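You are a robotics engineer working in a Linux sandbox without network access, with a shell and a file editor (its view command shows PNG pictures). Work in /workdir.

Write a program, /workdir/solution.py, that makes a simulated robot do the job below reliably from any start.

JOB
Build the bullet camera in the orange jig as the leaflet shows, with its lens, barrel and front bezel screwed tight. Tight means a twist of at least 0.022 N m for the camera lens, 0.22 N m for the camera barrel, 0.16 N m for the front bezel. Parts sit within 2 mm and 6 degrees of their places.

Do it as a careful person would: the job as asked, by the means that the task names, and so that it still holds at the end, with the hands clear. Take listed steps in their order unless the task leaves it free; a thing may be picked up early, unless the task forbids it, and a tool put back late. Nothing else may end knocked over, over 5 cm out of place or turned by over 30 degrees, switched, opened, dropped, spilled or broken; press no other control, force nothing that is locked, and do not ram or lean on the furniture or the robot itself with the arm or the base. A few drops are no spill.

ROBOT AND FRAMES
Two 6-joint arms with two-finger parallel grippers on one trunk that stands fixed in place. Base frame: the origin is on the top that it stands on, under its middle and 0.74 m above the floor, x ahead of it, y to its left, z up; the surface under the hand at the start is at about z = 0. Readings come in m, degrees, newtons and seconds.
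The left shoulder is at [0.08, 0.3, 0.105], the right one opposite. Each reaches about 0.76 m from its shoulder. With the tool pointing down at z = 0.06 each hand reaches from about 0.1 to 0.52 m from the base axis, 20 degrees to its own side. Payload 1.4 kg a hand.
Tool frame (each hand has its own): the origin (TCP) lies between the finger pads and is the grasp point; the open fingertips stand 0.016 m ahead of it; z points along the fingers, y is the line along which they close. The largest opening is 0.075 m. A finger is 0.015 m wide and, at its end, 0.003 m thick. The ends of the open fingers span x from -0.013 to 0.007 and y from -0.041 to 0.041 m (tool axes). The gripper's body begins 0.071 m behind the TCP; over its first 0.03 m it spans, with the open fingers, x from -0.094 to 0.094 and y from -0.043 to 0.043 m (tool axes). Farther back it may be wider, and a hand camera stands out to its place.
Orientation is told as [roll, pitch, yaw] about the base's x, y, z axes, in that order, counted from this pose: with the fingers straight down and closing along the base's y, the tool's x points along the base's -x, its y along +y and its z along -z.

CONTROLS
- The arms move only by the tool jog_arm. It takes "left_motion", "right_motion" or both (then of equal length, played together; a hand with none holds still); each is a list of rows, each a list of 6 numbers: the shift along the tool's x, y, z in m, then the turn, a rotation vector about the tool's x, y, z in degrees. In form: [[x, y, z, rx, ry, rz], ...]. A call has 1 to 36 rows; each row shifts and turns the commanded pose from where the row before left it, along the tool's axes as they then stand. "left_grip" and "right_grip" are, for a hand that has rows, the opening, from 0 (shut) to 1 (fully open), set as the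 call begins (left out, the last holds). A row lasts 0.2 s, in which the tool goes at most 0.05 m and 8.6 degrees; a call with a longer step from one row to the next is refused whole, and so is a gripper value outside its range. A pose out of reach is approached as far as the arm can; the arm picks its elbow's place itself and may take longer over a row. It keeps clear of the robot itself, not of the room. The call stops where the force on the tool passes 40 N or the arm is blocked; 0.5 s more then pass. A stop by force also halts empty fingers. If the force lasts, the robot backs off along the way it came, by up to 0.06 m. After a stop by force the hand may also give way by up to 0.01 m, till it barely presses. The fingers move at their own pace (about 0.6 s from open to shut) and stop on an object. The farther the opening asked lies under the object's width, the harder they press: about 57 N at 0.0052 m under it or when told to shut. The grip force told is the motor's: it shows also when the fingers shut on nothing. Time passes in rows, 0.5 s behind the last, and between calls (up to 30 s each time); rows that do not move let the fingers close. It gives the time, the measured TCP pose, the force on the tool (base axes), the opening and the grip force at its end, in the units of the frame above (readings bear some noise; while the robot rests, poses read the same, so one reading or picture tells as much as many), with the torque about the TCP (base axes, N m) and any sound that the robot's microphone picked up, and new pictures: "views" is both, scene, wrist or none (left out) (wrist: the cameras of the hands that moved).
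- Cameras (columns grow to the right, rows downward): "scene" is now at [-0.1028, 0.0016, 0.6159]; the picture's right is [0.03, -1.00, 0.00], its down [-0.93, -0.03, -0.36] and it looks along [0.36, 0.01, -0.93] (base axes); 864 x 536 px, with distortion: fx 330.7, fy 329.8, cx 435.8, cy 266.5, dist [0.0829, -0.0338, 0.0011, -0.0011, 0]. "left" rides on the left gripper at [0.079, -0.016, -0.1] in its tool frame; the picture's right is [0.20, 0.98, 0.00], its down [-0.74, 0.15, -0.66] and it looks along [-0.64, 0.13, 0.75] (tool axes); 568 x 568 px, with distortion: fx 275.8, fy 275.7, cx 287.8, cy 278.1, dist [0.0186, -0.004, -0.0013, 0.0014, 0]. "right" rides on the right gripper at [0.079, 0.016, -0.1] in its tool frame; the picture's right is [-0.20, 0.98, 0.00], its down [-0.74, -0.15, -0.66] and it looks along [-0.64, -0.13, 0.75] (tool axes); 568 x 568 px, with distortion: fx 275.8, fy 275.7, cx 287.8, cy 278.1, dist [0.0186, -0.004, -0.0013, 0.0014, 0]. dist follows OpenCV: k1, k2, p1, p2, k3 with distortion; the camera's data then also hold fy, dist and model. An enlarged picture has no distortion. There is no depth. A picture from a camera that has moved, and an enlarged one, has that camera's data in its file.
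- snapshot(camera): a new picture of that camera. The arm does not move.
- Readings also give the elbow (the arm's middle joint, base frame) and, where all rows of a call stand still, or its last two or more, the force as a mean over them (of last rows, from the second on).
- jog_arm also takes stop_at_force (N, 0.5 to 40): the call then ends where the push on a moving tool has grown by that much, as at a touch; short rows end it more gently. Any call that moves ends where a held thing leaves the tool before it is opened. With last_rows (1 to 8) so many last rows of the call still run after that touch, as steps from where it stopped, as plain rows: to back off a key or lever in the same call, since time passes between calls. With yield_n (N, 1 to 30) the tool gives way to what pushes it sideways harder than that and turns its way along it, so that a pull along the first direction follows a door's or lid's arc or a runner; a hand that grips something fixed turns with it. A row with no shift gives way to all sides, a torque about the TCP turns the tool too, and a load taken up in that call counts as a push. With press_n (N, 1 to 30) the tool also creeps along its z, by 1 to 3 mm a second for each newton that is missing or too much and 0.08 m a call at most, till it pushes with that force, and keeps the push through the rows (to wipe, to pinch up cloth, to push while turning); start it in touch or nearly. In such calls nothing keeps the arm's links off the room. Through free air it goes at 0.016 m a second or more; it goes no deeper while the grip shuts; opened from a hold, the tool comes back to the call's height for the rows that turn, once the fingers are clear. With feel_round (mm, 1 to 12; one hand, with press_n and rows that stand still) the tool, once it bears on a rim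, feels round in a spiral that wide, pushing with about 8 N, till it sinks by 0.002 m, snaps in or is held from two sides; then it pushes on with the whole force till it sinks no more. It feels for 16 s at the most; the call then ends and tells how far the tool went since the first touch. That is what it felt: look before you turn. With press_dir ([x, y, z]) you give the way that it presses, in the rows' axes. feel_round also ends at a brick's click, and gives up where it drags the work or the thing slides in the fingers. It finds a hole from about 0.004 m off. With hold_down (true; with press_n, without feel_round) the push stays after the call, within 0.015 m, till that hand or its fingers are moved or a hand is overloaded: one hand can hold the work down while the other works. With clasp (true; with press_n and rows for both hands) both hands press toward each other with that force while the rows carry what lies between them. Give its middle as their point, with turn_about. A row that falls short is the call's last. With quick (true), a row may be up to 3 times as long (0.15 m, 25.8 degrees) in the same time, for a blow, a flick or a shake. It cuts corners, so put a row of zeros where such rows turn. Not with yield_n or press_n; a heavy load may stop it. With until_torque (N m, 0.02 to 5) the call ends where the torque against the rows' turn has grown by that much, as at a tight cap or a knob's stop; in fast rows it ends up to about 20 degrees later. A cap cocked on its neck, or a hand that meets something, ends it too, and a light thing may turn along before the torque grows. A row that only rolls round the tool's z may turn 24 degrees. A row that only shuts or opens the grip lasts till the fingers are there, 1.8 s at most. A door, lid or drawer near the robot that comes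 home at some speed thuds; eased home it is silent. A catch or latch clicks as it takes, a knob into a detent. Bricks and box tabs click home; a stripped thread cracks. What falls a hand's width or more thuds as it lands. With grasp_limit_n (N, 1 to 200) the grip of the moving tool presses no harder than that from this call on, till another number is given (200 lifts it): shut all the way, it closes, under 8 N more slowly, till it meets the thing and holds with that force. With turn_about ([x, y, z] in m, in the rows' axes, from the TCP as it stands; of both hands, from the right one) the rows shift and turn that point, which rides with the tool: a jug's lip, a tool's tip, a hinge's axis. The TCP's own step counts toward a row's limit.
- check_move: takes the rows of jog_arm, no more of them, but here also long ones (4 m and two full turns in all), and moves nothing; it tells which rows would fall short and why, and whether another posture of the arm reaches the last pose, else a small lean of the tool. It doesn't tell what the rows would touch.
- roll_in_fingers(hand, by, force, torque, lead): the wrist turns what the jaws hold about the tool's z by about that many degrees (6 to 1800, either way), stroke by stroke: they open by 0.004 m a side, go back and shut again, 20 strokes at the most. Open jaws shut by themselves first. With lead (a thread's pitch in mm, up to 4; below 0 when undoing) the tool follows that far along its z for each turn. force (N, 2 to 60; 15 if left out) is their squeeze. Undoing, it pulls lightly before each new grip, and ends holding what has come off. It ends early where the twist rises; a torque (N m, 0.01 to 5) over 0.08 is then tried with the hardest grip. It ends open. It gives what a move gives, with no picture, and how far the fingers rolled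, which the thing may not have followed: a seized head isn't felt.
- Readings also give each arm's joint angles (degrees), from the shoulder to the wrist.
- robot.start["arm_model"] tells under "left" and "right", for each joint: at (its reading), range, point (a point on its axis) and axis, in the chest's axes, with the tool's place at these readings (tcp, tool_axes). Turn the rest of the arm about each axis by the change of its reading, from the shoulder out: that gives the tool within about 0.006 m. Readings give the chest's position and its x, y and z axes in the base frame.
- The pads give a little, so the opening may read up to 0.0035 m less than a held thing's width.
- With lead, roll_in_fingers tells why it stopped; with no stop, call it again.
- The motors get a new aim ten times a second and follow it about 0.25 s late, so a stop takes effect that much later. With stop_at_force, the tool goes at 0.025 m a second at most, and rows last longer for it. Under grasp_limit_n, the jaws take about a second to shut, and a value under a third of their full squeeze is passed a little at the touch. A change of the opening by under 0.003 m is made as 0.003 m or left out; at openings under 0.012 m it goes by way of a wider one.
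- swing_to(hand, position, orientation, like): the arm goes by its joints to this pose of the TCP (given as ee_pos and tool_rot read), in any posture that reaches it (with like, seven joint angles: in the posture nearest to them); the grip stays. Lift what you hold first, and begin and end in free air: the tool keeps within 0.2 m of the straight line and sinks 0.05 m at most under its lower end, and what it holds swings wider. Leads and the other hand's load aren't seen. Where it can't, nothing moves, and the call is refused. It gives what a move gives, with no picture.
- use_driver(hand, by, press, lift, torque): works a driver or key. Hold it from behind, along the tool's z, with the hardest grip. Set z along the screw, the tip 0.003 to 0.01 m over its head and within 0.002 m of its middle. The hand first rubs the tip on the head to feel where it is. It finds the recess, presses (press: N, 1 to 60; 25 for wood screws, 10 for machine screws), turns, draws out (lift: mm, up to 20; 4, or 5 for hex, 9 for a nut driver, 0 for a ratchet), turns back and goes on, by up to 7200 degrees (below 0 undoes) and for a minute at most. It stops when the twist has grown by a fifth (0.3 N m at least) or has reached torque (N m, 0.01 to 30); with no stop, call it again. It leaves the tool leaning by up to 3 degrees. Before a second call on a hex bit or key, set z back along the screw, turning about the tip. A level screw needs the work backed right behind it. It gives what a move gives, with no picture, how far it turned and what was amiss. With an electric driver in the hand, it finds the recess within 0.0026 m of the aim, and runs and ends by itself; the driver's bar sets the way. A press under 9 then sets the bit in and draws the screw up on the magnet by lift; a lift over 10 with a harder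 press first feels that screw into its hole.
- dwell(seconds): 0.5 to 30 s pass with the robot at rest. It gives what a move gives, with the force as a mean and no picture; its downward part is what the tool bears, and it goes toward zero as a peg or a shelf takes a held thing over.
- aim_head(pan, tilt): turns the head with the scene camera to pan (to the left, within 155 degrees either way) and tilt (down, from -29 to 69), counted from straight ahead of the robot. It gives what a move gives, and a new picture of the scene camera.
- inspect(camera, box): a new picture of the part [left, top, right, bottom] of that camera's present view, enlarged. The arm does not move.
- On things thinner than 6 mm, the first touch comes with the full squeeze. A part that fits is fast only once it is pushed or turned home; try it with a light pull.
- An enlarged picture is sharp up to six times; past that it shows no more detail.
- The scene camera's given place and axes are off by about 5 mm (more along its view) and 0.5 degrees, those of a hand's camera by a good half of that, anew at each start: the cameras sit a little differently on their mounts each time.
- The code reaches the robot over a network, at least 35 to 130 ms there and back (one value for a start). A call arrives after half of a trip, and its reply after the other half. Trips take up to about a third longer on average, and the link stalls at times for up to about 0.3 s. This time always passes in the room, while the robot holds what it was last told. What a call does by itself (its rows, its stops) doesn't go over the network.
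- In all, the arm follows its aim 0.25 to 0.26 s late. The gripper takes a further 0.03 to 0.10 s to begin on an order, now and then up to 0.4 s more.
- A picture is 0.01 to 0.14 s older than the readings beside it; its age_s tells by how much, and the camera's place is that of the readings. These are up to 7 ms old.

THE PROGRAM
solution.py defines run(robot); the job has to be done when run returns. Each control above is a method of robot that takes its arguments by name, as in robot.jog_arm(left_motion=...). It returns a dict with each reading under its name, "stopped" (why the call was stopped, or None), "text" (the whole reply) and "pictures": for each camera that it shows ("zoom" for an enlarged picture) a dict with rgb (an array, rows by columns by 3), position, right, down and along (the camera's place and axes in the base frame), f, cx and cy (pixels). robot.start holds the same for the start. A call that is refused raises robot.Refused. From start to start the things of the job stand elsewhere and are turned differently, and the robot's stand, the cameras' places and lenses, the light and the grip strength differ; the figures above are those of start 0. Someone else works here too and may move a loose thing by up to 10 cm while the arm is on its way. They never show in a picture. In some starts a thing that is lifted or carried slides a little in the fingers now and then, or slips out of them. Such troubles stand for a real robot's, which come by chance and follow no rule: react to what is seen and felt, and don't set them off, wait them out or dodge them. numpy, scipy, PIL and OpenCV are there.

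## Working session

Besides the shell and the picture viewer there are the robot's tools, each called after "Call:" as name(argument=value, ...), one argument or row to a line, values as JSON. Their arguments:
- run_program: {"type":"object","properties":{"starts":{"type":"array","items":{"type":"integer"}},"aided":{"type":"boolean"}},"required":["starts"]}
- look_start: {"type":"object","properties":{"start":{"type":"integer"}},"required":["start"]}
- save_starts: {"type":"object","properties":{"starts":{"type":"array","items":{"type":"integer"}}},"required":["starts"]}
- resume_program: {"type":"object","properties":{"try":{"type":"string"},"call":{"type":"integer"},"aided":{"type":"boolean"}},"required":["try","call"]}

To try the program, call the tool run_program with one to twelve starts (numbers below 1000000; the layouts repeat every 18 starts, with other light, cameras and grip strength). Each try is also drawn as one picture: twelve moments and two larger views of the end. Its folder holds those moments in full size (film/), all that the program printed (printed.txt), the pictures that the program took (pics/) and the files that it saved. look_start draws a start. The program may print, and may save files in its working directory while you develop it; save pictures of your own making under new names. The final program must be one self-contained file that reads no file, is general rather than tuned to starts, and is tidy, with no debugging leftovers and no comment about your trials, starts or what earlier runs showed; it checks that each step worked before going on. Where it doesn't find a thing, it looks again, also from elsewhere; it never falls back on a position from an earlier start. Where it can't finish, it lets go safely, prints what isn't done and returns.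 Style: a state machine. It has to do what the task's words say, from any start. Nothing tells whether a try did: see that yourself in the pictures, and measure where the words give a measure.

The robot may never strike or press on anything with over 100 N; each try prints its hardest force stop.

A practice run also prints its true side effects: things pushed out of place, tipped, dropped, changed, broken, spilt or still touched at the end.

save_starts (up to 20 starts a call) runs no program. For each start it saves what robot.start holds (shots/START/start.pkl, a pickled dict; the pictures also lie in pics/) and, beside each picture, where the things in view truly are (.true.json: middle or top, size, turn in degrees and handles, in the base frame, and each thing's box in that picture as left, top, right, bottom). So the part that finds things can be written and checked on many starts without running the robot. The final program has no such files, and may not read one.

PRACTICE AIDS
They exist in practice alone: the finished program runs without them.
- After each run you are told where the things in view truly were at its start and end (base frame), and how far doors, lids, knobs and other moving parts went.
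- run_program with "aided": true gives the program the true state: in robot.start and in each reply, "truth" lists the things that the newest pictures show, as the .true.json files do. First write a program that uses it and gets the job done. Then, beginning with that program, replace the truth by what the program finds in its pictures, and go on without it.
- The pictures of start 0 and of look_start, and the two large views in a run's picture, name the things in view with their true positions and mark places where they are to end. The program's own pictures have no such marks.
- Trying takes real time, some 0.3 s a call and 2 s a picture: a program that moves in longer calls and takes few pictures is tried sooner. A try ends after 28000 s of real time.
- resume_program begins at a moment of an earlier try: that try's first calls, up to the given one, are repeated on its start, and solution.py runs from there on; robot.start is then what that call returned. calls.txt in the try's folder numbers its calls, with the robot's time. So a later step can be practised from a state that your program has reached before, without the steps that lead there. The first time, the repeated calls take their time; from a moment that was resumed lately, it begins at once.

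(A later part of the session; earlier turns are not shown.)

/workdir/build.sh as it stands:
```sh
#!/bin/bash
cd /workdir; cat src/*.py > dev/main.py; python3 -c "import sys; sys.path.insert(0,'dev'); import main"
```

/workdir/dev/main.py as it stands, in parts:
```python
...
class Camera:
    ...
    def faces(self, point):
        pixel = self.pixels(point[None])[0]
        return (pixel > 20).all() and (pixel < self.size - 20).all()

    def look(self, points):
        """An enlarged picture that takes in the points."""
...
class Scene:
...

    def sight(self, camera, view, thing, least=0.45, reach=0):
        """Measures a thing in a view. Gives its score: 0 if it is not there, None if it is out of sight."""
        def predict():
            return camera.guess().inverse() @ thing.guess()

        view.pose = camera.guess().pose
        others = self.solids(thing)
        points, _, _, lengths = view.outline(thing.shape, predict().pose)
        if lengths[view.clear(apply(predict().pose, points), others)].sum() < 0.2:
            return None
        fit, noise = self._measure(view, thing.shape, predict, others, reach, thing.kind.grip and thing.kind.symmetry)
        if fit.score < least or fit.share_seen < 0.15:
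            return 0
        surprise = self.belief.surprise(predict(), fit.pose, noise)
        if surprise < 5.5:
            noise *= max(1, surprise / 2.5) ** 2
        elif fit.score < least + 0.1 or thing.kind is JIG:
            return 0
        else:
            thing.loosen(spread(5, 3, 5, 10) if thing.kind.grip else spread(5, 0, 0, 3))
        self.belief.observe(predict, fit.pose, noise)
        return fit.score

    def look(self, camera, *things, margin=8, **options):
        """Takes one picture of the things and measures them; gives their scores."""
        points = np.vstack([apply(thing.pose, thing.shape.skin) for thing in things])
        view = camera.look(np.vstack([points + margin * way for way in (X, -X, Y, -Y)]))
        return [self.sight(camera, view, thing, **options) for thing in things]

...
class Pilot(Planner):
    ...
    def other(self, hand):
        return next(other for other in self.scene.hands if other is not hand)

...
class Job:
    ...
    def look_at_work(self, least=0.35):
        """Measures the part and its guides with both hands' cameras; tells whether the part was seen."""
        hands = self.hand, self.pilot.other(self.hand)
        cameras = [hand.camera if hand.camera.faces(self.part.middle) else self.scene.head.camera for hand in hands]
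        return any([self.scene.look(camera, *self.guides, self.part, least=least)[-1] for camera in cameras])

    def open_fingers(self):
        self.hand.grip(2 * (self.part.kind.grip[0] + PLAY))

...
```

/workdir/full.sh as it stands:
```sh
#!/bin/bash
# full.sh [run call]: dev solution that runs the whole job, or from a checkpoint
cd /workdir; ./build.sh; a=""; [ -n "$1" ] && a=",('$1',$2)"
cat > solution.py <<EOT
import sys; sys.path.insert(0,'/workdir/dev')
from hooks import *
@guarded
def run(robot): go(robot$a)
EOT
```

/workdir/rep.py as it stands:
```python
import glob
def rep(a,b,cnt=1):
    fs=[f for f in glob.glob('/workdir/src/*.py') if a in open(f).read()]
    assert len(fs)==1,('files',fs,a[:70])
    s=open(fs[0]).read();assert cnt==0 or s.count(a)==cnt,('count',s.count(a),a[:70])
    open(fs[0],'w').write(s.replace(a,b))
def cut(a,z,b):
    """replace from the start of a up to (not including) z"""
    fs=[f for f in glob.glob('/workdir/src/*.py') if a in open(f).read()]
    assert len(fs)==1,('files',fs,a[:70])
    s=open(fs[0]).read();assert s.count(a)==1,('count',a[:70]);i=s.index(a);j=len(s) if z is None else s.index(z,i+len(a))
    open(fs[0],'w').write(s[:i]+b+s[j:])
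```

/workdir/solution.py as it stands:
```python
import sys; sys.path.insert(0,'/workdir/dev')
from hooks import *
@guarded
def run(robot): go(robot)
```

Call:
run_program(
  starts=[10,1],
  aided=true,
)

```text
start 10: the program ran to its end; ended at 1323 s after 755 calls; force stops 0; side effects: none; picture: runs/036_start10/film.png
truly, at the start (base frame, m): tail cap middle [0.389, -0.106, 0.039], turned -26.0 degrees; sealing ring middle [0.296, 0.307, 0.018], turned -96.0 degrees; power board middle [0.204, 0.228, 0.021], turned -96.0 degrees; sensor board middle [0.375, 0.039, 0.007], turned -68.0 degrees; diode ring middle [0.287, 0.219, 0.019], turned -96.0 degrees; lens hood middle [0.207, 0.08, 0.009], turned 81.0 degrees; brass spacer middle [0.111, -0.101, 0.006], turned 99.0 degrees; nylon spacer middle [0.214, 0.018, 0.007], turned -37.0 degrees; brass spacer middle [0.14, 0.084, 0.006], turned -100.0 degrees; nylon spacer middle [0.457, -0.108, 0.007], turned 22.0 degrees; camera lens middle [0.241, -0.179, 0.024], turned 87.0 degrees; camera barrel middle [0.407, -0.207, 0.033], turned 78.0 degrees; front bezel middle [0.413, 0.163, 0.007], turned -17.0 degrees; ribbed parts board middle [0.25, 0.268, 0.008], turned -96.0 degrees; leaflet middle [0.581, 0.139, 0.133], turned -88.0 degrees; peg board middle [0.268, -0.13, 0.008], turned -93.0 degrees
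truly, at the end (base frame, m): tail cap middle [0.278, 0.08, 0.049], turned 88.0 degrees; sealing ring middle [0.279, 0.079, 0.035], turned 128.0 degrees; diode ring middle [0.278, 0.08, 0.081], turned -92.0 degrees; camera barrel middle [0.278, 0.08, 0.069], turned 120.0 degrees; front bezel middle [0.278, 0.08, 0.102], turned -81.0 degrees; orange fuse middle [0.246, 0.492, 0.017], turned -90.0 degrees; fuse stand middle [0.278, 0.555, 0.008], turned -90.0 degrees; output plug middle [0.31, 0.492, 0.019], turned -90.0 degrees; output plug middle [0.31, 0.534, 0.019], turned -90.0 degrees; ribbed parts board middle [0.25, 0.268, 0.008], turned -96.0 degrees; blue relay middle [0.398, 0.59, 0.018], turned -82.0 degrees; peg board middle [0.268, -0.13, 0.008], turned -93.0 degrees; power unit chassis middle [0.313, 0.8, 0.011], turned -90.0 degrees
Setback: the front bezel does not sit in its place.
The camera is built.

start 1: the program ran to its end; ended at 1283 s after 747 calls; force stops 0; side effects: none; picture: runs/036_start1/film.png
truly, at the start (base frame, m): tail cap middle [0.453, -0.01, 0.039], turned -51.0 degrees; sealing ring middle [0.263, 0.358, 0.018], turned -74.0 degrees; power board middle [0.207, 0.25, 0.021], turned -74.0 degrees; sensor board middle [0.455, 0.346, 0.007], turned 98.0 degrees; diode ring middle [0.287, 0.273, 0.019], turned -74.0 degrees; lens hood middle [0.118, -0.094, 0.009], turned 39.0 degrees; brass spacer middle [0.271, -0.008, 0.006], turned 113.0 degrees; nylon spacer middle [0.339, 0.17, 0.007], turned -83.0 degrees; brass spacer middle [0.357, -0.141, 0.006], turned -117.0 degrees; nylon spacer middle [0.486, -0.11, 0.007], turned -41.0 degrees; camera lens middle [0.254, -0.16, 0.024], turned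 90.0 degrees; camera barrel middle [0.386, -0.23, 0.033], turned 65.0 degrees; front bezel middle [0.401, 0.147, 0.007], turned -94.0 degrees; ribbed parts board middle [0.235, 0.304, 0.008], turned -74.0 degrees; peg board middle [0.278, -0.11, 0.008], turned -90.0 degrees; purple fuse middle [0.246, 0.534, 0.017], turned -90.0 degrees
truly, at the end (base frame, m): tail cap middle [0.278, 0.08, 0.049], turned -92.0 degrees; sealing ring middle [0.279, 0.079, 0.035], turned -45.0 degrees; sensor board middle [0.278, 0.08, 0.069], turned 88.0 degrees; nylon spacer middle [0.279, 0.097, 0.071], turned -8.0 degrees; camera barrel middle [0.278, 0.08, 0.069], turned 108.0 degrees; front bezel middle [0.278, 0.08, 0.102], turned -128.0 degrees; fuse stand middle [0.278, 0.555, 0.008], turned -90.0 degrees; output plug middle [0.31, 0.492, 0.019], turned -90.0 degrees; ribbed parts board middle [0.235, 0.304, 0.008], turned -74.0 degrees; blue relay middle [0.398, 0.59, 0.018], turned -82.0 degrees; power unit chassis middle [0.313, 0.8, 0.011], turned -90.0 degrees; peg board middle [0.278, -0.11, 0.008], turned -90.0 degrees
The camera is built.
```

```bash
cd /workdir; cat > sm.sh <<'EOF'
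#!/bin/bash
# sm.sh run: anomalies in each log
for d in $(ls -dv /workdir/runs/$1*); do echo "## $(basename $d) $(grep '==' $d/log.txt | tail -1 | cut -c1-50)"; grep "Setback\|EXC\|Not done\|stopped in.*\(left the\|force\|block\)\|reach,\|sound\|thud" $d/log.txt | sed "s/  */ /g; s/F \[.*\] w/w/; s/\['stop.*//" | cut -c1-${2:-150} | head -${3:-12}; done
EOF
chmod +x sm.sh; ./sm.sh 036; grep "seated\|lower" runs/036_start1/log.txt | sed 's/  */ /g' | cut -c1-110; grep -B7 -A3 Setback runs/036_start10/log.txt | sed 's/  */ /g' | cut -c1-140
```

```text
## 036_start1 [744] == finish 13 front bezel l 2278s  [278.  80.
## 036_start10 [752] == finish 13 front bezel l 2353s  [278.  80.
[747] SAY Setback: the front bezel does not sit in its place.
[68] lower 1.1 errs [ 0.7 0.3 0.1 -0.1 1.1]
[87] lower 1.6 errs [1.1 1.8 1.2 1.6]
[91] == seated 0 tail cap r 217s [ 0.2 -0.2 0.2] t0.1 y-0.0 [278. 81. 49.] t0 y-90.0
[100] lower 0.6 errs [-0. 0.6 0.6]
[115] lower 0.8 errs [0.4 0.8]
[119] == seated 1 sealing ring l 278s [ 0.3 0.1 -0. ] t0.0 y119.9 [278. 80. 35.] t0 y-42.0
[131] lower -0.1 errs [ 0.1 -0.5 -0.2 -1.1 -0.1]
[157] lower 0.4 errs [ 0.2 0.2 0.2 -0.1 0.8 -0.1 0.4 -0.3 -0.8 0.2 0.4]
[161] == seated 2 power board l 350s [-0.2 0.5 0.1] t0.4 y-0.2 [279. 81. 54.] t0 y-90.0
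[174] lower 0.2 errs [0.2 1. 0.6 1.5 0.2]
[201] lower 1.1 errs [ 1.6 1.9 1. 2.1 1. 0.2 0.2 1.1 0.5 -0. 0.3 1.1]
[205] == seated 3 brass spacer l 460s [ 0.2 -0.2 0. ] t0.1 y45.1 [278. 97. 57.] t0 y68.0 | [ 357. -141. 6.] t0
[217] lower 0.3 errs [0.4 0.7 1.2 0.3]
[246] lower 1.0 errs [-0.4 -0.5 -0.3 -0.2 -0.6 -0.2 0.4 -0.8 -0.5 -0.5 -0. 1. ]
[250] == seated 4 brass spacer r 559s [ 0.4 0. -0.1] t0.2 y164.4 [278. 96. 57.] t0 y68.0 | [278. 62. 57.] t0 y
[262] lower 2.0 errs [1. 0.6 0.5 1.2 2. ]
[287] lower 1.6 errs [0.4 0.9 1.2 1.3 1.4 1. 1.1 1.6]
[291] == seated 5 sensor board l 636s [ 0.2 0.3 -0.2] t0.0 y-179.8 [278. 79. 69.] t0 y90.0
[306] lower -0.3 errs [ 1.1 0.3 -0.5 -0.6 -0.3]
[326] lower 1.0 errs [1. 1.]
[330] == seated 6 camera lens r 706s [ 0. -0. 3.3] t0.1 y134.2 [278. 79. 88.] t0 y135.0
[385] == seated 6 camera lens l 855s [-0.1 -0.1 0.1] t0.4 y134.2 [278. 80. 85.] t0 y130.0
[397] lower 0.7 errs [0.4 1.1 1.3 1.1 0.7]
[417] lower 0.8 errs [0.5 0.2 1. 0.5 0.8]
[421] == seated 7 nylon spacer l 918s [-0. -0.3 -0. ] t0.7 y166.3 [279. 97. 71.] t0 y-9.0 | [ 486. -110. 7.] t
[435] lower 0.6 errs [1.1 1.1 0.4 0.5 0.6]
[457] lower 0.6 errs [ 0.3 -0.1 -0.2 0.3 0.6]
[461] == seated 8 nylon spacer r 988s [-0.1 0.3 -0.1] t0.0 y179.5 [279. 97. 71.] t0 y-9.0 | [277. 63. 71.] t0 
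[472] lower -0.1 errs [-0.1 -0.1 0.1 -0.2 -0.1]
[496] lower 0.8 errs [ 1.1 0.4 0.7 0.3 -0.1 1. 0.9 0.8]
[500] == seated 9 diode ring l 1074s [-0.1 -0. -0.4] t0.2 y-179.8 [278. 79. 81.] t0 y-94.0
[513] lower -0.4 errs [ 0.9 0.2 0.6 -0.5 -0.4]
[535] lower 0.9 errs [0.2 0.5 0.1 0.6 0.8 0.9]
[539] == seated 10 lens hood l 1177s [-0.2 -0.4 -0.2] t0.0 y120.0 [278. 80. 92.] t0 y68.0
[553] lower -0.0 errs [ 0.6 0.4 0.4 1. -0. ]
[588] lower 1.7 errs [0.4 0.7 0.2 0.8 0.4 0.5 0.6 1.1 0.9 0.3 0.7 0.7 0.3 1.4 2.2 0.9 1.7 1.7]
[592] == seated 11 camera barrel r 1278s [-1.1 -0.7 4.9] t0.5 y148.0 [278. 80. 74.] t0 y121.0
[650] == seated 11 camera barrel l 1781s [-0.3 -0.5 0.4] t0.3 y147.9 [278. 80. 69.] t0 y111.0
[661] lower 1.3 errs [0.9 1.2 0.7 1.1 1.3]
[678] lower 0.5 errs [-0.1 0.5]
[682] == seated 12 front bezel l 1845s [-0.3 0.2 4.6] t0.6 y60.2 [278. 80. 107.] t0 y-125.0
[744] == seated 12 front bezel l 2278s [-0.1 0.3 -0. ] t0.4 y60.1 [278. 80. 102.] t0 y-128.0
[744] jog l 2 {'grasp_limit_n': 200, 'left_grip': 0.91} F [-2.8, 2.5, 1.3] [0.03, 0.05, 0.07] w68.3 0.1 t 1304.1 
[744] == check 12 front bezel l 2335s [278. 80. 102.] t0 y-81.0
[745] jog l 7 F [-1.7, 1.5, -1.1] [-0.02, 0.01, 0.03] w68.3 0.0 t 1306.1 
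[746] see l camera barrel ok s0.91 v0.33 m0.6 [ 0.2 0.6 -0.5] [280. 76.8 37. ] t0.1 y56.7 #287
[746] see l front bezel ok s0.72 v0.84 m1.3 [-0.1 -0.3 1.8] [280. 77.3 94.9] t1.1 y-62.4 #288
[747] see s camera barrel ok s0.86 v0.48 m1.3 [ 0.1 -0.2 -3.9] [280.2 77.1 37. ] t0.1 y56.7 #289
[747] see s front bezel ok s0.75 v0.53 m14.3 [0.7 5. 5.3] [276.1 76.2 92.6] t4.8 y-62.6 #290
[747] SAY Setback: the front bezel does not sit in its place.
[747] == recover 12 front bezel l 2340s [278. 80. 102.] t0 y-81.0
[748] jog l 2 {'grasp_limit_n': 200, 'left_grip': 0.91} F [-1.6, 1.6, -0.8] [-0.02, -0.04, -0.01] w68.3 0.0 t 1308.0 
[749] jog l 3 F [-0.7, -0.7, -0.6] [0.01, -0.03, 0.02] w68.3 0.1 t 1309.2 
```

```bash
cd /workdir && cat > /tmp/e.py <<'EOF'
from rep import *
rep("def sight(self, camera, view, thing, least=0.45, reach=0):","def sight(self, camera, view, thing, least=0.45, reach=0, wary=False):")
rep('''"""Measures a thing in a view. Gives its score: 0 if it is not there, None if it is out of sight."""''',
'''"""Measures a thing in a view. Gives its score: 0 if it is not there, None if it is out of sight.

        Unless wary, a good fit far from the expected pose is taken for the thing having moved.
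        """''')
rep("elif fit.score < least + 0.1 or thing.kind is JIG:","elif wary or fit.score < least + 0.1 or thing.kind is JIG:")
cut('''        hands = self.hand, self.pilot.other(self.hand)
''','''    def open_fingers''','''        scene, things = self.scene, [*self.guides, self.part]
        seen = scene.look(self.hand.camera, *things, least=least)[-1]
        watcher = self.pilot.other(self.hand).camera
        if watcher.faces(self.part.middle):
            return scene.look(watcher, *things, least=least)[-1] or seen
        return scene.look(scene.head.camera, *things, wary=True)[-1] or seen

''')
EOF
python3 /tmp/e.py && ./full.sh; (nohup sh -c 'for i in $(seq 1 6); do sleep 200; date; top -b -n 1 | head -16 | tail -10; done' > /tmp/top.txt 2>&1 &)
```

```text
(no output)
```

Call:
run_program(
  starts=[0,2,5,7,13,15],
  aided=true,
)

```text
start 0: the program ran to its end; ended at 465 s after 260 calls; force stops 0; side effects: none; picture: runs/037_start0/film.png
truly, at the start (base frame, m): tail cap middle [0.056, -0.112, 0.039], turned -115.0 degrees; sealing ring middle [0.245, 0.192, 0.018], turned -73.0 degrees; power board middle [0.19, 0.084, 0.021], turned -73.0 degrees; sensor board middle [0.108, 0.179, 0.012], turned -83.0 degrees; diode ring middle [0.27, 0.108, 0.019], turned -73.0 degrees; lens hood middle [0.152, -0.049, 0.009], turned 90.0 degrees; brass spacer middle [0.139, -0.129, 0.006], turned 50.0 degrees; nylon spacer middle [0.434, -0.064, 0.007], turned 65.0 degrees; brass spacer middle [0.164, -0.238, 0.006], turned 5.0 degrees; nylon spacer middle [0.302, -0.019, 0.007], turned 174.0 degrees; camera lens middle [0.299, -0.363, 0.008], turned -97.0 degrees; camera barrel middle [0.378, -0.411, 0.033], turned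 67.0 degrees; front bezel middle [0.376, -0.181, 0.007], turned 25.0 degrees; blue relay middle [0.348, 0.39, 0.018], turned -82.0 degrees; output plug middle [0.26, 0.292, 0.019], turned -90.0 degrees; output plug middle [0.26, 0.334, 0.019], turned -90.0 degrees
truly, at the end (base frame, m): tail cap middle [0.227, -0.12, 0.049], turned -90.0 degrees; sealing ring middle [0.227, -0.12, 0.035], turned -73.0 degrees; power board middle [0.227, -0.119, 0.054], turned -90.0 degrees; sensor board middle [0.108, 0.179, 0.012], turned -83.0 degrees; diode ring middle [0.27, 0.108, 0.019], turned -73.0 degrees; lens hood middle [0.152, -0.049, 0.009], turned 90.0 degrees; brass spacer middle [0.227, -0.103, 0.057], turned 65.0 degrees; nylon spacer middle [0.434, -0.064, 0.007], turned 65.0 degrees; brass spacer middle [0.164, -0.238, 0.006], turned 5.0 degrees; nylon spacer middle [0.302, -0.019, 0.007], turned 174.0 degrees; camera lens middle [0.299, -0.363, 0.008], turned -97.0 degrees; camera barrel middle [0.378, -0.411, 0.033], turned 67.0 degrees; front bezel middle [0.376, -0.181, 0.007], turned 25.0 degrees; pink fuse middle [0.196, 0.418, 0.017], turned -90.0 degrees; red fuse middle [0.196, 0.376, 0.017], turned -90.0 degrees; output plug middle [0.26, 0.418, 0.019], turned -90.0 degrees
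Setback: the right arm was stopped: out of reach.
Setback: the right arm was stopped: out of reach.
Setback: the right arm was stopped: out of reach.
Setback: the right arm was stopped: out of reach.
Setback: the right arm was stopped: out of reach.
Setback: the right arm was stopped: out of reach.
Setback: the right arm was stopped: out of reach.
Setback: the right arm was stopped: out of reach.
Setback: the right arm was stopped: out of reach.
Setback: the right arm was stopped: out of reach.
Not done: brass spacer, sensor board, camera lens, nylon spacer, nylon spacer, diode ring, lens hood, camera b

start 2: the program ran to its end; ended at 557 s after 372 calls; force stops 0; side effects: none; picture: runs/037_start2/film.png
truly, at the start (base frame, m): tail cap middle [0.417, -0.119, 0.039], turned 138.0 degrees; sealing ring middle [0.314, 0.253, 0.018], turned -105.0 degrees; power board middle [0.21, 0.19, 0.021], turned -105.0 degrees; sensor board middle [0.296, 0.049, 0.025], turned -22.0 degrees; diode ring middle [0.291, 0.168, 0.019], turned -105.0 degrees; lens hood middle [0.215, -0.324, 0.009], turned 140.0 degrees; brass spacer middle [0.459, 0.001, 0.006], turned 59.0 degrees; nylon spacer middle [0.455, -0.265, 0.007], turned 15.0 degrees; brass spacer middle [0.134, -0.118, 0.006], turned -22.0 degrees; nylon spacer middle [0.482, 0.056, 0.007], turned -96.0 degrees; camera lens middle [0.123, -0.184, 0.015], turned -74.0 degrees; camera barrel middle [0.381, -0.234, 0.033], turned 88.0 degrees; front bezel middle [0.385, -0.002, 0.007], turned 19.0 degrees; ribbed parts board middle [0.262, 0.221, 0.008], turned -105.0 degrees; output plug middle [0.31, 0.442, 0.019], turned -90.0 degrees; peg board middle [0.278, -0.16, 0.008], turned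 -90.0 degrees
truly, at the end (base frame, m): tail cap middle [0.278, 0.03, 0.049], turned -90.0 degrees; sealing ring middle [0.278, 0.03, 0.035], turned 135.0 degrees; power board middle [0.277, 0.031, 0.054], turned -90.0 degrees; sensor board middle [0.277, 0.03, 0.069], turned -90.0 degrees; diode ring middle [0.291, 0.168, 0.019], turned -105.0 degrees; lens hood middle [0.215, -0.324, 0.009], turned 140.0 degrees; brass spacer middle [0.277, 0.013, 0.057], turned -22.0 degrees; nylon spacer middle [0.482, 0.056, 0.007], turned -96.0 degrees; camera lens middle [0.123, -0.184, 0.015], turned -74.0 degrees; camera barrel middle [0.381, -0.234, 0.033], turned 88.0 degrees; front bezel middle [0.385, -0.002, 0.007], turned 19.0 degrees; purple fuse middle [0.246, 0.484, 0.017], turned -90.0 degrees; orange fuse middle [0.246, 0.442, 0.017], turned -90.0 degrees; fuse stand middle [0.278, 0.505, 0.008], turned -90.0 degrees; output plug middle [0.31, 0.484, 0.019], turned -90.0 degrees; output plug middle [0.31, 0.442, 0.019], turned -90.0 degrees
Setback: the sensor board had to be set aside.
Setback: the right arm was stopped: out of reach.
Setback: the right arm was stopped: out of reach.
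Setback: the right arm was stopped: out of reach.
Setback: the right arm was stopped: out of reach.
Setback: the right arm was stopped: out of reach.
Setback: the right arm was stopped: out of reach.
Setback: the right arm was stopped: out of reach.
Setback: the right arm was stopped: out of reach.
Setback: the right arm was stopped: out of reach.
Setback: the right arm was stopped: out of reach.
Not done: camera lens, nylon spacer, nylon spacer, diode ring, lens hood, camera barrel, front bezel.

start 5: the program ran to its end; ended at 1352 s after 754 calls; force stops 0; side effects: none; picture: runs/037_start5/film.png
truly, at the start (base frame, m): tail cap middle [0.452, 0.269, 0.039], turned 138.0 degrees; sealing ring middle [0.353, 0.365, 0.018], turned -94.0 degrees; power board middle [0.263, 0.283, 0.021], turned -94.0 degrees; sensor board middle [0.315, 0.038, 0.017], turned -145.0 degrees; diode ring middle [0.347, 0.277, 0.019], turned -94.0 degrees; lens hood middle [0.299, -0.056, 0.009], turned -169.0 degrees; brass spacer middle [0.195, 0.011, 0.006], turned -17.0 degrees; nylon spacer middle [0.221, -0.211, 0.007], turned 17.0 degrees; brass spacer middle [0.182, 0.111, 0.006], turned -8.0 degrees; nylon spacer middle [0.397, -0.013, 0.007], turned -51.0 degrees; camera lens middle [0.151, -0.154, 0.024], turned 111.0 degrees; camera barrel middle [0.402, -0.138, 0.033], turned 109.0 degrees; front bezel middle [0.429, 0.08, 0.007], turned -99.0 degrees; ribbed parts board middle [0.308, 0.324, 0.008], turned -94.0 degrees; orange fuse middle [0.246, 0.492, 0.017], turned -90.0 degrees; leaflet middle [0.628, 0.11, 0.133], turned -89.0 degrees
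truly, at the end (base frame, m): tail cap middle [0.278, 0.08, 0.049], turned 88.0 degrees; sealing ring middle [0.278, 0.08, 0.035], turned 131.0 degrees; diode ring middle [0.277, 0.08, 0.081], turned 88.0 degrees; camera barrel middle [0.278, 0.08, 0.069], turned 141.0 degrees; front bezel middle [0.278, 0.08, 0.102], turned -118.0 degrees; fuse stand middle [0.278, 0.555, 0.008], turned -90.0 degrees; output plug middle [0.31, 0.492, 0.019], turned -90.0 degrees; ribbed parts board middle [0.308, 0.324, 0.008], turned -94.0 degrees; blue relay middle [0.398, 0.59, 0.018], turned -82.0 degrees; power unit chassis middle [0.313, 0.8, 0.011], turned -90.0 degrees; peg board middle [0.156, -0.099, 0.008], turned -69.0 degrees
Setback: the left arm was stopped: out of reach.
The camera is built.

start 7: the program ran to its end; ended at 410 s after 301 calls; force stops 0; side effects: none; picture: runs/037_start7/film.png
truly, at the start (base frame, m): tail cap middle [0.114, -0.035, 0.039], turned 127.0 degrees; sealing ring middle [0.34, 0.288, 0.018], turned -97.0 degrees; power board middle [0.245, 0.212, 0.021], turned -97.0 degrees; sensor board middle [0.141, 0.239, 0.007], turned 101.0 degrees; diode ring middle [0.328, 0.201, 0.019], turned -97.0 degrees; lens hood middle [0.184, 0.123, 0.009], turned -154.0 degrees; brass spacer middle [0.102, -0.178, 0.006], turned 74.0 degrees; nylon spacer middle [0.284, -0.298, 0.007], turned -70.0 degrees; brass spacer middle [0.157, -0.099, 0.006], turned -29.0 degrees; nylon spacer middle [0.226, 0.028, 0.017], turned 65.0 degrees; camera lens middle [0.165, -0.211, 0.008], turned -92.0 degrees; camera barrel middle [0.334, -0.229, 0.033], turned 95.0 degrees; front bezel middle [0.391, 0.048, 0.007], turned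 -101.0 degrees; ribbed parts board middle [0.292, 0.25, 0.008], turned -97.0 degrees; peg board middle [0.232, -0.161, 0.008], turned -94.0 degrees; white stock carton middle [0.618, 0.41, 0.04], turned -95.0 degrees
truly, at the end (base frame, m): tail cap middle [0.368, -0.123, 0.039], turned 40.0 degrees; sealing ring middle [0.34, 0.288, 0.018], turned -97.0 degrees; power board middle [0.245, 0.212, 0.021], turned -97.0 degrees; sensor board middle [0.141, 0.239, 0.007], turned 101.0 degrees; diode ring middle [0.328, 0.201, 0.019], turned -97.0 degrees; lens hood middle [0.184, 0.123, 0.009], turned -154.0 degrees; brass spacer middle [0.102, -0.178, 0.006], turned 74.0 degrees; nylon spacer middle [0.284, -0.298, 0.007], turned -70.0 degrees; brass spacer middle [0.157, -0.099, 0.006], turned -29.0 degrees; nylon spacer middle [0.216, -0.024, 0.011], turned 0.0 degrees; camera lens middle [0.165, -0.211, 0.008], turned -92.0 degrees; camera barrel middle [0.334, -0.229, 0.033], turned 95.0 degrees; front bezel middle [0.391, 0.048, 0.007], turned -101.0 degrees; orange fuse middle [0.196, 0.442, 0.017], turned -90.0 degrees; fuse stand middle [0.228, 0.505, 0.008], turned -90.0 degrees; output plug middle [0.26, 0.484, 0.019], turned -90.0 degrees
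Setback: the tail cap does not sit in its place.
Setback: the tail cap is not where it was.
Setback: the tail cap does not go on.
Setback: the tail cap is not in the fingers as it should be.
Setback: the tail cap is not in the fingers as it should be.
Setback: the tail cap had to be set aside.
Setback: the right hand met something.
Setback: the right hand met something.
Setback: the right hand met something.
Setback: the right hand met something.
Not done: tail cap, sealing ring, power board, brass spacer, brass spacer, sensor board, camera lens, nylon sp

start 13: the program ran to its end; ended at 686 s after 481 calls; force stops 0; side effects: none; picture: runs/037_start13/film.png
truly, at the start (base frame, m): tail cap middle [0.172, 0.071, 0.039], turned 177.0 degrees; sealing ring middle [0.41, 0.233, 0.018], turned -91.0 degrees; power board middle [0.324, 0.147, 0.021], turned -91.0 degrees; sensor board middle [0.393, 0.059, 0.007], turned 98.0 degrees; diode ring middle [0.408, 0.145, 0.019], turned -91.0 degrees; lens hood middle [0.342, -0.01, 0.009], turned -118.0 degrees; brass spacer middle [0.55, -0.307, 0.006], turned -164.0 degrees; nylon spacer middle [0.4, -0.167, 0.007], turned 18.0 degrees; brass spacer middle [0.366, -0.142, 0.006], turned -79.0 degrees; nylon spacer middle [0.338, 0.065, 0.007], turned 17.0 degrees; camera lens middle [0.187, -0.189, 0.011], turned -170.0 degrees; camera barrel middle [0.415, -0.309, 0.033], turned 107.0 degrees; front bezel middle [0.318, -0.211, 0.007], turned -70.0 degrees; ribbed parts board middle [0.367, 0.19, 0.008], turned -91.0 degrees; output plug middle [0.31, 0.392, 0.019], turned -90.0 degrees; output plug middle [0.31, 0.434, 0.019], turned -90.0 degrees
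truly, at the end (base frame, m): tail cap middle [0.278, -0.02, 0.049], turned 89.0 degrees; sealing ring middle [0.279, -0.02, 0.035], turned -47.0 degrees; power board middle [0.279, -0.02, 0.054], turned -91.0 degrees; sensor board middle [0.278, -0.02, 0.069], turned 89.0 degrees; diode ring middle [0.408, 0.145, 0.019], turned -91.0 degrees; lens hood middle [0.342, -0.01, 0.009], turned -118.0 degrees; nylon spacer middle [0.4, -0.167, 0.007], turned 18.0 degrees; nylon spacer middle [0.338, 0.065, 0.007], turned 17.0 degrees; camera lens middle [0.187, -0.189, 0.011], turned -170.0 degrees; camera barrel middle [0.415, -0.309, 0.033], turned 107.0 degrees; front bezel middle [0.318, -0.211, 0.007], turned -70.0 degrees; red fuse middle [0.246, 0.476, 0.017], turned -90.0 degrees; purple fuse middle [0.246, 0.434, 0.017], turned -90.0 degrees; orange fuse middle [0.246, 0.392, 0.017], turned -90.0 degrees; fuse stand middle [0.278, 0.455, 0.008], turned -90.0 degrees; output plug middle [0.31, 0.476, 0.019], turned -90.0 degrees
Setback: the left arm was stopped: out of reach.
Setback: the fingers did not get round the camera lens.
Setback: the fingers did not get round the camera lens.
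Setback: the fingers did not get round the camera lens.
Setback: the fingers did not get round the camera lens.
Setback: the fingers did not get round the camera lens.
Setback: the fingers did not get round the camera lens.
Setback: the fingers did not get round the camera lens.
Setback: the fingers did not get round the camera lens.
Setback: the fingers did not get round the camera lens.
Setback: the fingers did not get round the camera lens.
Not done: camera lens, nylon spacer, nylon spacer, diode ring, lens hood, camera barrel, front bezel.

start 15: the program ran to its end; ended at 408 s after 242 calls; force stops 0; side effects: none; picture: runs/037_start15/film.png
truly, at the start (base frame, m): tail cap middle [0.462, -0.149, 0.039], turned 127.0 degrees; sealing ring middle [0.356, 0.188, 0.018], turned -104.0 degrees; power board middle [0.253, 0.124, 0.021], turned -104.0 degrees; sensor board middle [0.299, 0.012, 0.007], turned 10.0 degrees; diode ring middle [0.335, 0.103, 0.019], turned -104.0 degrees; lens hood middle [0.323, -0.114, 0.013], turned 77.0 degrees; brass spacer middle [0.292, -0.358, 0.006], turned -112.0 degrees; nylon spacer middle [0.359, -0.279, 0.007], turned -50.0 degrees; brass spacer middle [0.181, -0.238, 0.014], turned 143.0 degrees; nylon spacer middle [0.191, -0.132, 0.007], turned -69.0 degrees; camera lens middle [0.373, -0.223, 0.015], turned 17.0 degrees; camera barrel middle [0.458, -0.318, 0.033], turned 87.0 degrees; front bezel middle [0.431, -0.027, 0.007], turned -117.0 degrees; output plug middle [0.31, 0.342, 0.019], turned -90.0 degrees; output plug middle [0.31, 0.384, 0.019], turned -90.0 degrees; blue relay middle [0.398, 0.44, 0.018], turned -82.0 degrees
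truly, at the end (base frame, m): tail cap middle [0.277, -0.071, 0.049], turned 90.0 degrees; sealing ring middle [0.278, -0.071, 0.035], turned -44.0 degrees; power board middle [0.278, -0.071, 0.054], turned -90.0 degrees; sensor board middle [0.299, 0.012, 0.007], turned 10.0 degrees; diode ring middle [0.335, 0.103, 0.019], turned -104.0 degrees; lens hood middle [0.323, -0.114, 0.013], turned 77.0 degrees; brass spacer middle [0.292, -0.358, 0.006], turned -112.0 degrees; nylon spacer middle [0.359, -0.279, 0.007], turned -50.0 degrees; brass spacer middle [0.181, -0.238, 0.014], turned 143.0 degrees; nylon spacer middle [0.191, -0.132, 0.007], turned -69.0 degrees; camera lens middle [0.373, -0.223, 0.015], turned 17.0 degrees; camera barrel middle [0.458, -0.318, 0.033], turned 87.0 degrees; front bezel middle [0.431, -0.027, 0.007], turned -117.0 degrees; pink fuse middle [0.246, 0.468, 0.017], turned -90.0 degrees; red fuse middle [0.246, 0.426, 0.017], turned -90.0 degrees; purple fuse middle [0.246, 0.384, 0.017], turned -90.0 degrees
Setback: the camera barrel lies otherwise than it seemed to.
Setback: the right arm was stopped: out of reach.
Setback: the right arm was stopped: out of reach.
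Setback: the right arm was stopped: out of reach.
Setback: the right arm was stopped: out of reach.
Setback: the right arm was stopped: out of reach.
Setback: the right arm was stopped: out of reach.
Setback: the right arm was stopped: out of reach.
Setback: the right arm was stopped: out of reach.
Setback: the right arm was stopped: out of reach.
Setback: the right arm was stopped: out of reach.
Not done: brass spacer, brass spacer, sensor board, camera lens, nylon spacer, nylon spacer, diode ring, lens
```

```bash
cd /workdir; ./sm.sh 037 150 7; head -24 /tmp/top.txt | tail -11 | cut -c1-80
```

```text
## 037_start0 [256] == finish 4 brass spacer r 789s  [ 227. -103
[209] jog r 13 w18.3 0.1 t 322.6 ["right hand out of reach, approached as far as the arm can: row 10 (row 10: the arm would meet the robot's body; sho
[210] jog r 4 w18.3 0.2 t 323.4 ["right hand out of reach, approached as far as the arm can: row 1 (row 1: the arm would meet the robot's body; short 
[211] jog r 4 w18.3 0.0 t 324.3 ["right hand out of reach, approached as far as the arm can: row 1 (row 1: the arm would meet the robot's body; short 
[211] SAY Setback: the right arm was stopped: out of reach.
[214] jog r 5 w18.3 0.1 t 335.9 ["right hand out of reach, approached as far as the arm can: row 3 (row 3: the arm would meet the robot's body; short 
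[215] jog r 4 w18.3 0.0 t 336.6 ["right hand out of reach, approached as far as the arm can: row 1 (row 1: the arm would meet the robot's body; short 
[216] jog r 4 w18.3 0.0 t 337.4 ["right hand out of reach, approached as far as the arm can: row 1 (row 1: the arm would meet the robot's body; short 
## 037_start2 [369] == finish 6 camera lens r 878s  [ 123. -184.
[81] SAY Setback: the sensor board had to be set aside.
[322] jog r 10 w65.7 0.0 t 484.1 ["right hand out of reach, approached as far as the arm can: row 8 (row 8: the arm would meet the robot's body; short
[323] jog r 3 w65.7 0.0 t 484.9 ["right hand out of reach, approached as far as the arm can: row 1 (row 1: the arm would meet the robot's body; short 
[324] jog r 3 w65.7 0.0 t 485.7 ["right hand out of reach, approached as far as the arm can: row 1 (row 1: the arm would meet the robot's body; short 
[324] SAY Setback: the right arm was stopped: out of reach.
[327] jog r 5 w65.7 0.1 t 491.1 ["right hand out of reach, approached as far as the arm can: row 3 (row 3: the arm would meet the robot's body; short 
[328] jog r 3 w65.7 0.0 t 491.9 ["right hand out of reach, approached as far as the arm can: row 1 (row 1: the arm would meet the robot's body; short 
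## 037_start5 [751] == finish 13 front bezel l 2383s  [278.  80.
[440] jog l 28 w17.7 0.0 t 759.4 ["left hand out of reach, approached as far as the arm can: row 19 (row 19: the arm would meet the robot's body; shor
[441] jog l 10 w17.7 0.2 t 760.3 ["left hand out of reach, approached as far as the arm can: row 1 (row 1: the arm would meet the robot's body; short 
[442] jog l 10 w17.7 0.1 t 761.2 ["left hand out of reach, approached as far as the arm can: row 1 (row 1: the arm would meet the robot's body; short 
[442] SAY Setback: the left arm was stopped: out of reach.
## 037_start7 [297] == finish 0 tail cap r 788s  [ 368. -123.   
[129] SAY Setback: the tail cap does not sit in its place.
[139] SAY Setback: the tail cap is not where it was.
[254] SAY Setback: the tail cap does not go on.
[257] SAY Setback: the tail cap is not in the fingers as it should be.
[260] SAY Setback: the tail cap is not in the fingers as it should be.
[272] SAY Setback: the tail cap had to be set aside.
[279] SAY Setback: the right hand met something.
## 037_start13 [478] == finish 6 camera lens r 1062s  [ 187. -189
[235] jog l 19 w53.8 0.0 t 364.1 ["left hand out of reach, approached as far as the arm can: row 2 (row 2: the arm would meet the robot's body; short 
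[236] jog l 18 w53.8 0.1 t 365.2 ["left hand out of reach, approached as far as the arm can: row 1 (row 1: the arm would meet the robot's body; short 
[237] jog l 18 w53.8 0.1 t 366.3 ["left hand out of reach, approached as far as the arm can: row 1 (row 1: the arm would meet the robot's body; short 
[237] SAY Setback: the left arm was stopped: out of reach.
[306] jog r 27 w17.9 0.0 t 475.6 ["right hand out of reach, approached as far as the arm can: row 5 (row 5: the arm would meet the robot's body; short
[323] SAY Setback: the fingers did not get round the camera lens.
[337] SAY Setback: the fingers did not get round the camera lens.
## 037_start15 [238] == finish 3 brass spacer r 671s  [ 292. -358
[72] SAY Setback: the camera barrel lies otherwise than it seemed to.
[191] jog r 10 w53.9 0.0 t 289.2 ["right hand out of reach, approached as far as the arm can: row 8 (row 8: the arm would meet the robot's body; short
[192] jog r 3 w53.9 0.0 t 290.0 ["right hand out of reach, approached as far as the arm can: row 1 (row 1: the arm would meet the robot's body; short 
[193] jog r 3 w53.9 0.0 t 290.8 ["right hand out of reach, approached as far as the arm can: row 1 (row 1: the arm would meet the robot's body; short 
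[193] SAY Setback: the right arm was stopped: out of reach.
[196] jog r 5 w53.9 0.1 t 300.1 ["right hand out of reach, approached as far as the arm can: row 3 (row 3: the arm would meet the robot's body; short 
[197] jog r 3 w53.9 0.2 t 300.9 ["right hand out of reach, approached as far as the arm can: row 1 (row 1: the arm would meet the robot's body; short 
  439 root      20   0   19960  14320   5556 S   4.9   0.4   1:25.33 python3.13
  675 root      20   0       0      0      0 I   4.9   0.0   1:18.49 kdamond.0
 5611 agent     20   0   20592  16936   8780 S   4.9   0.4   0:00.91 python3.13
 5614 agent     20   0  554388 252172  56056 S   4.9   6.2   0:44.86 python3.13
    1 root      10 -10   73496  19092   9968 S   0.0   0.5   1:03.87 process_a+
    2 root      20   0       0      0      0 S   0.0   0.0   0:00.00 kthreadd
    3 root      20   0       0      0      0 S   0.0   0.0   0:00.00 pool_work+
    4 root       0 -20       0      0      0 I   0.0   0.0   0:00.00 kworker/R+
    5 root       0 -20       0      0      0 I   0.0   0.0   0:00.00 kworker/R+
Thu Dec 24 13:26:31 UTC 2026
  PID USER      PR  NI    VIRT    RES    SHR S  %CPU  %MEM     TIME+ COMMAND
```

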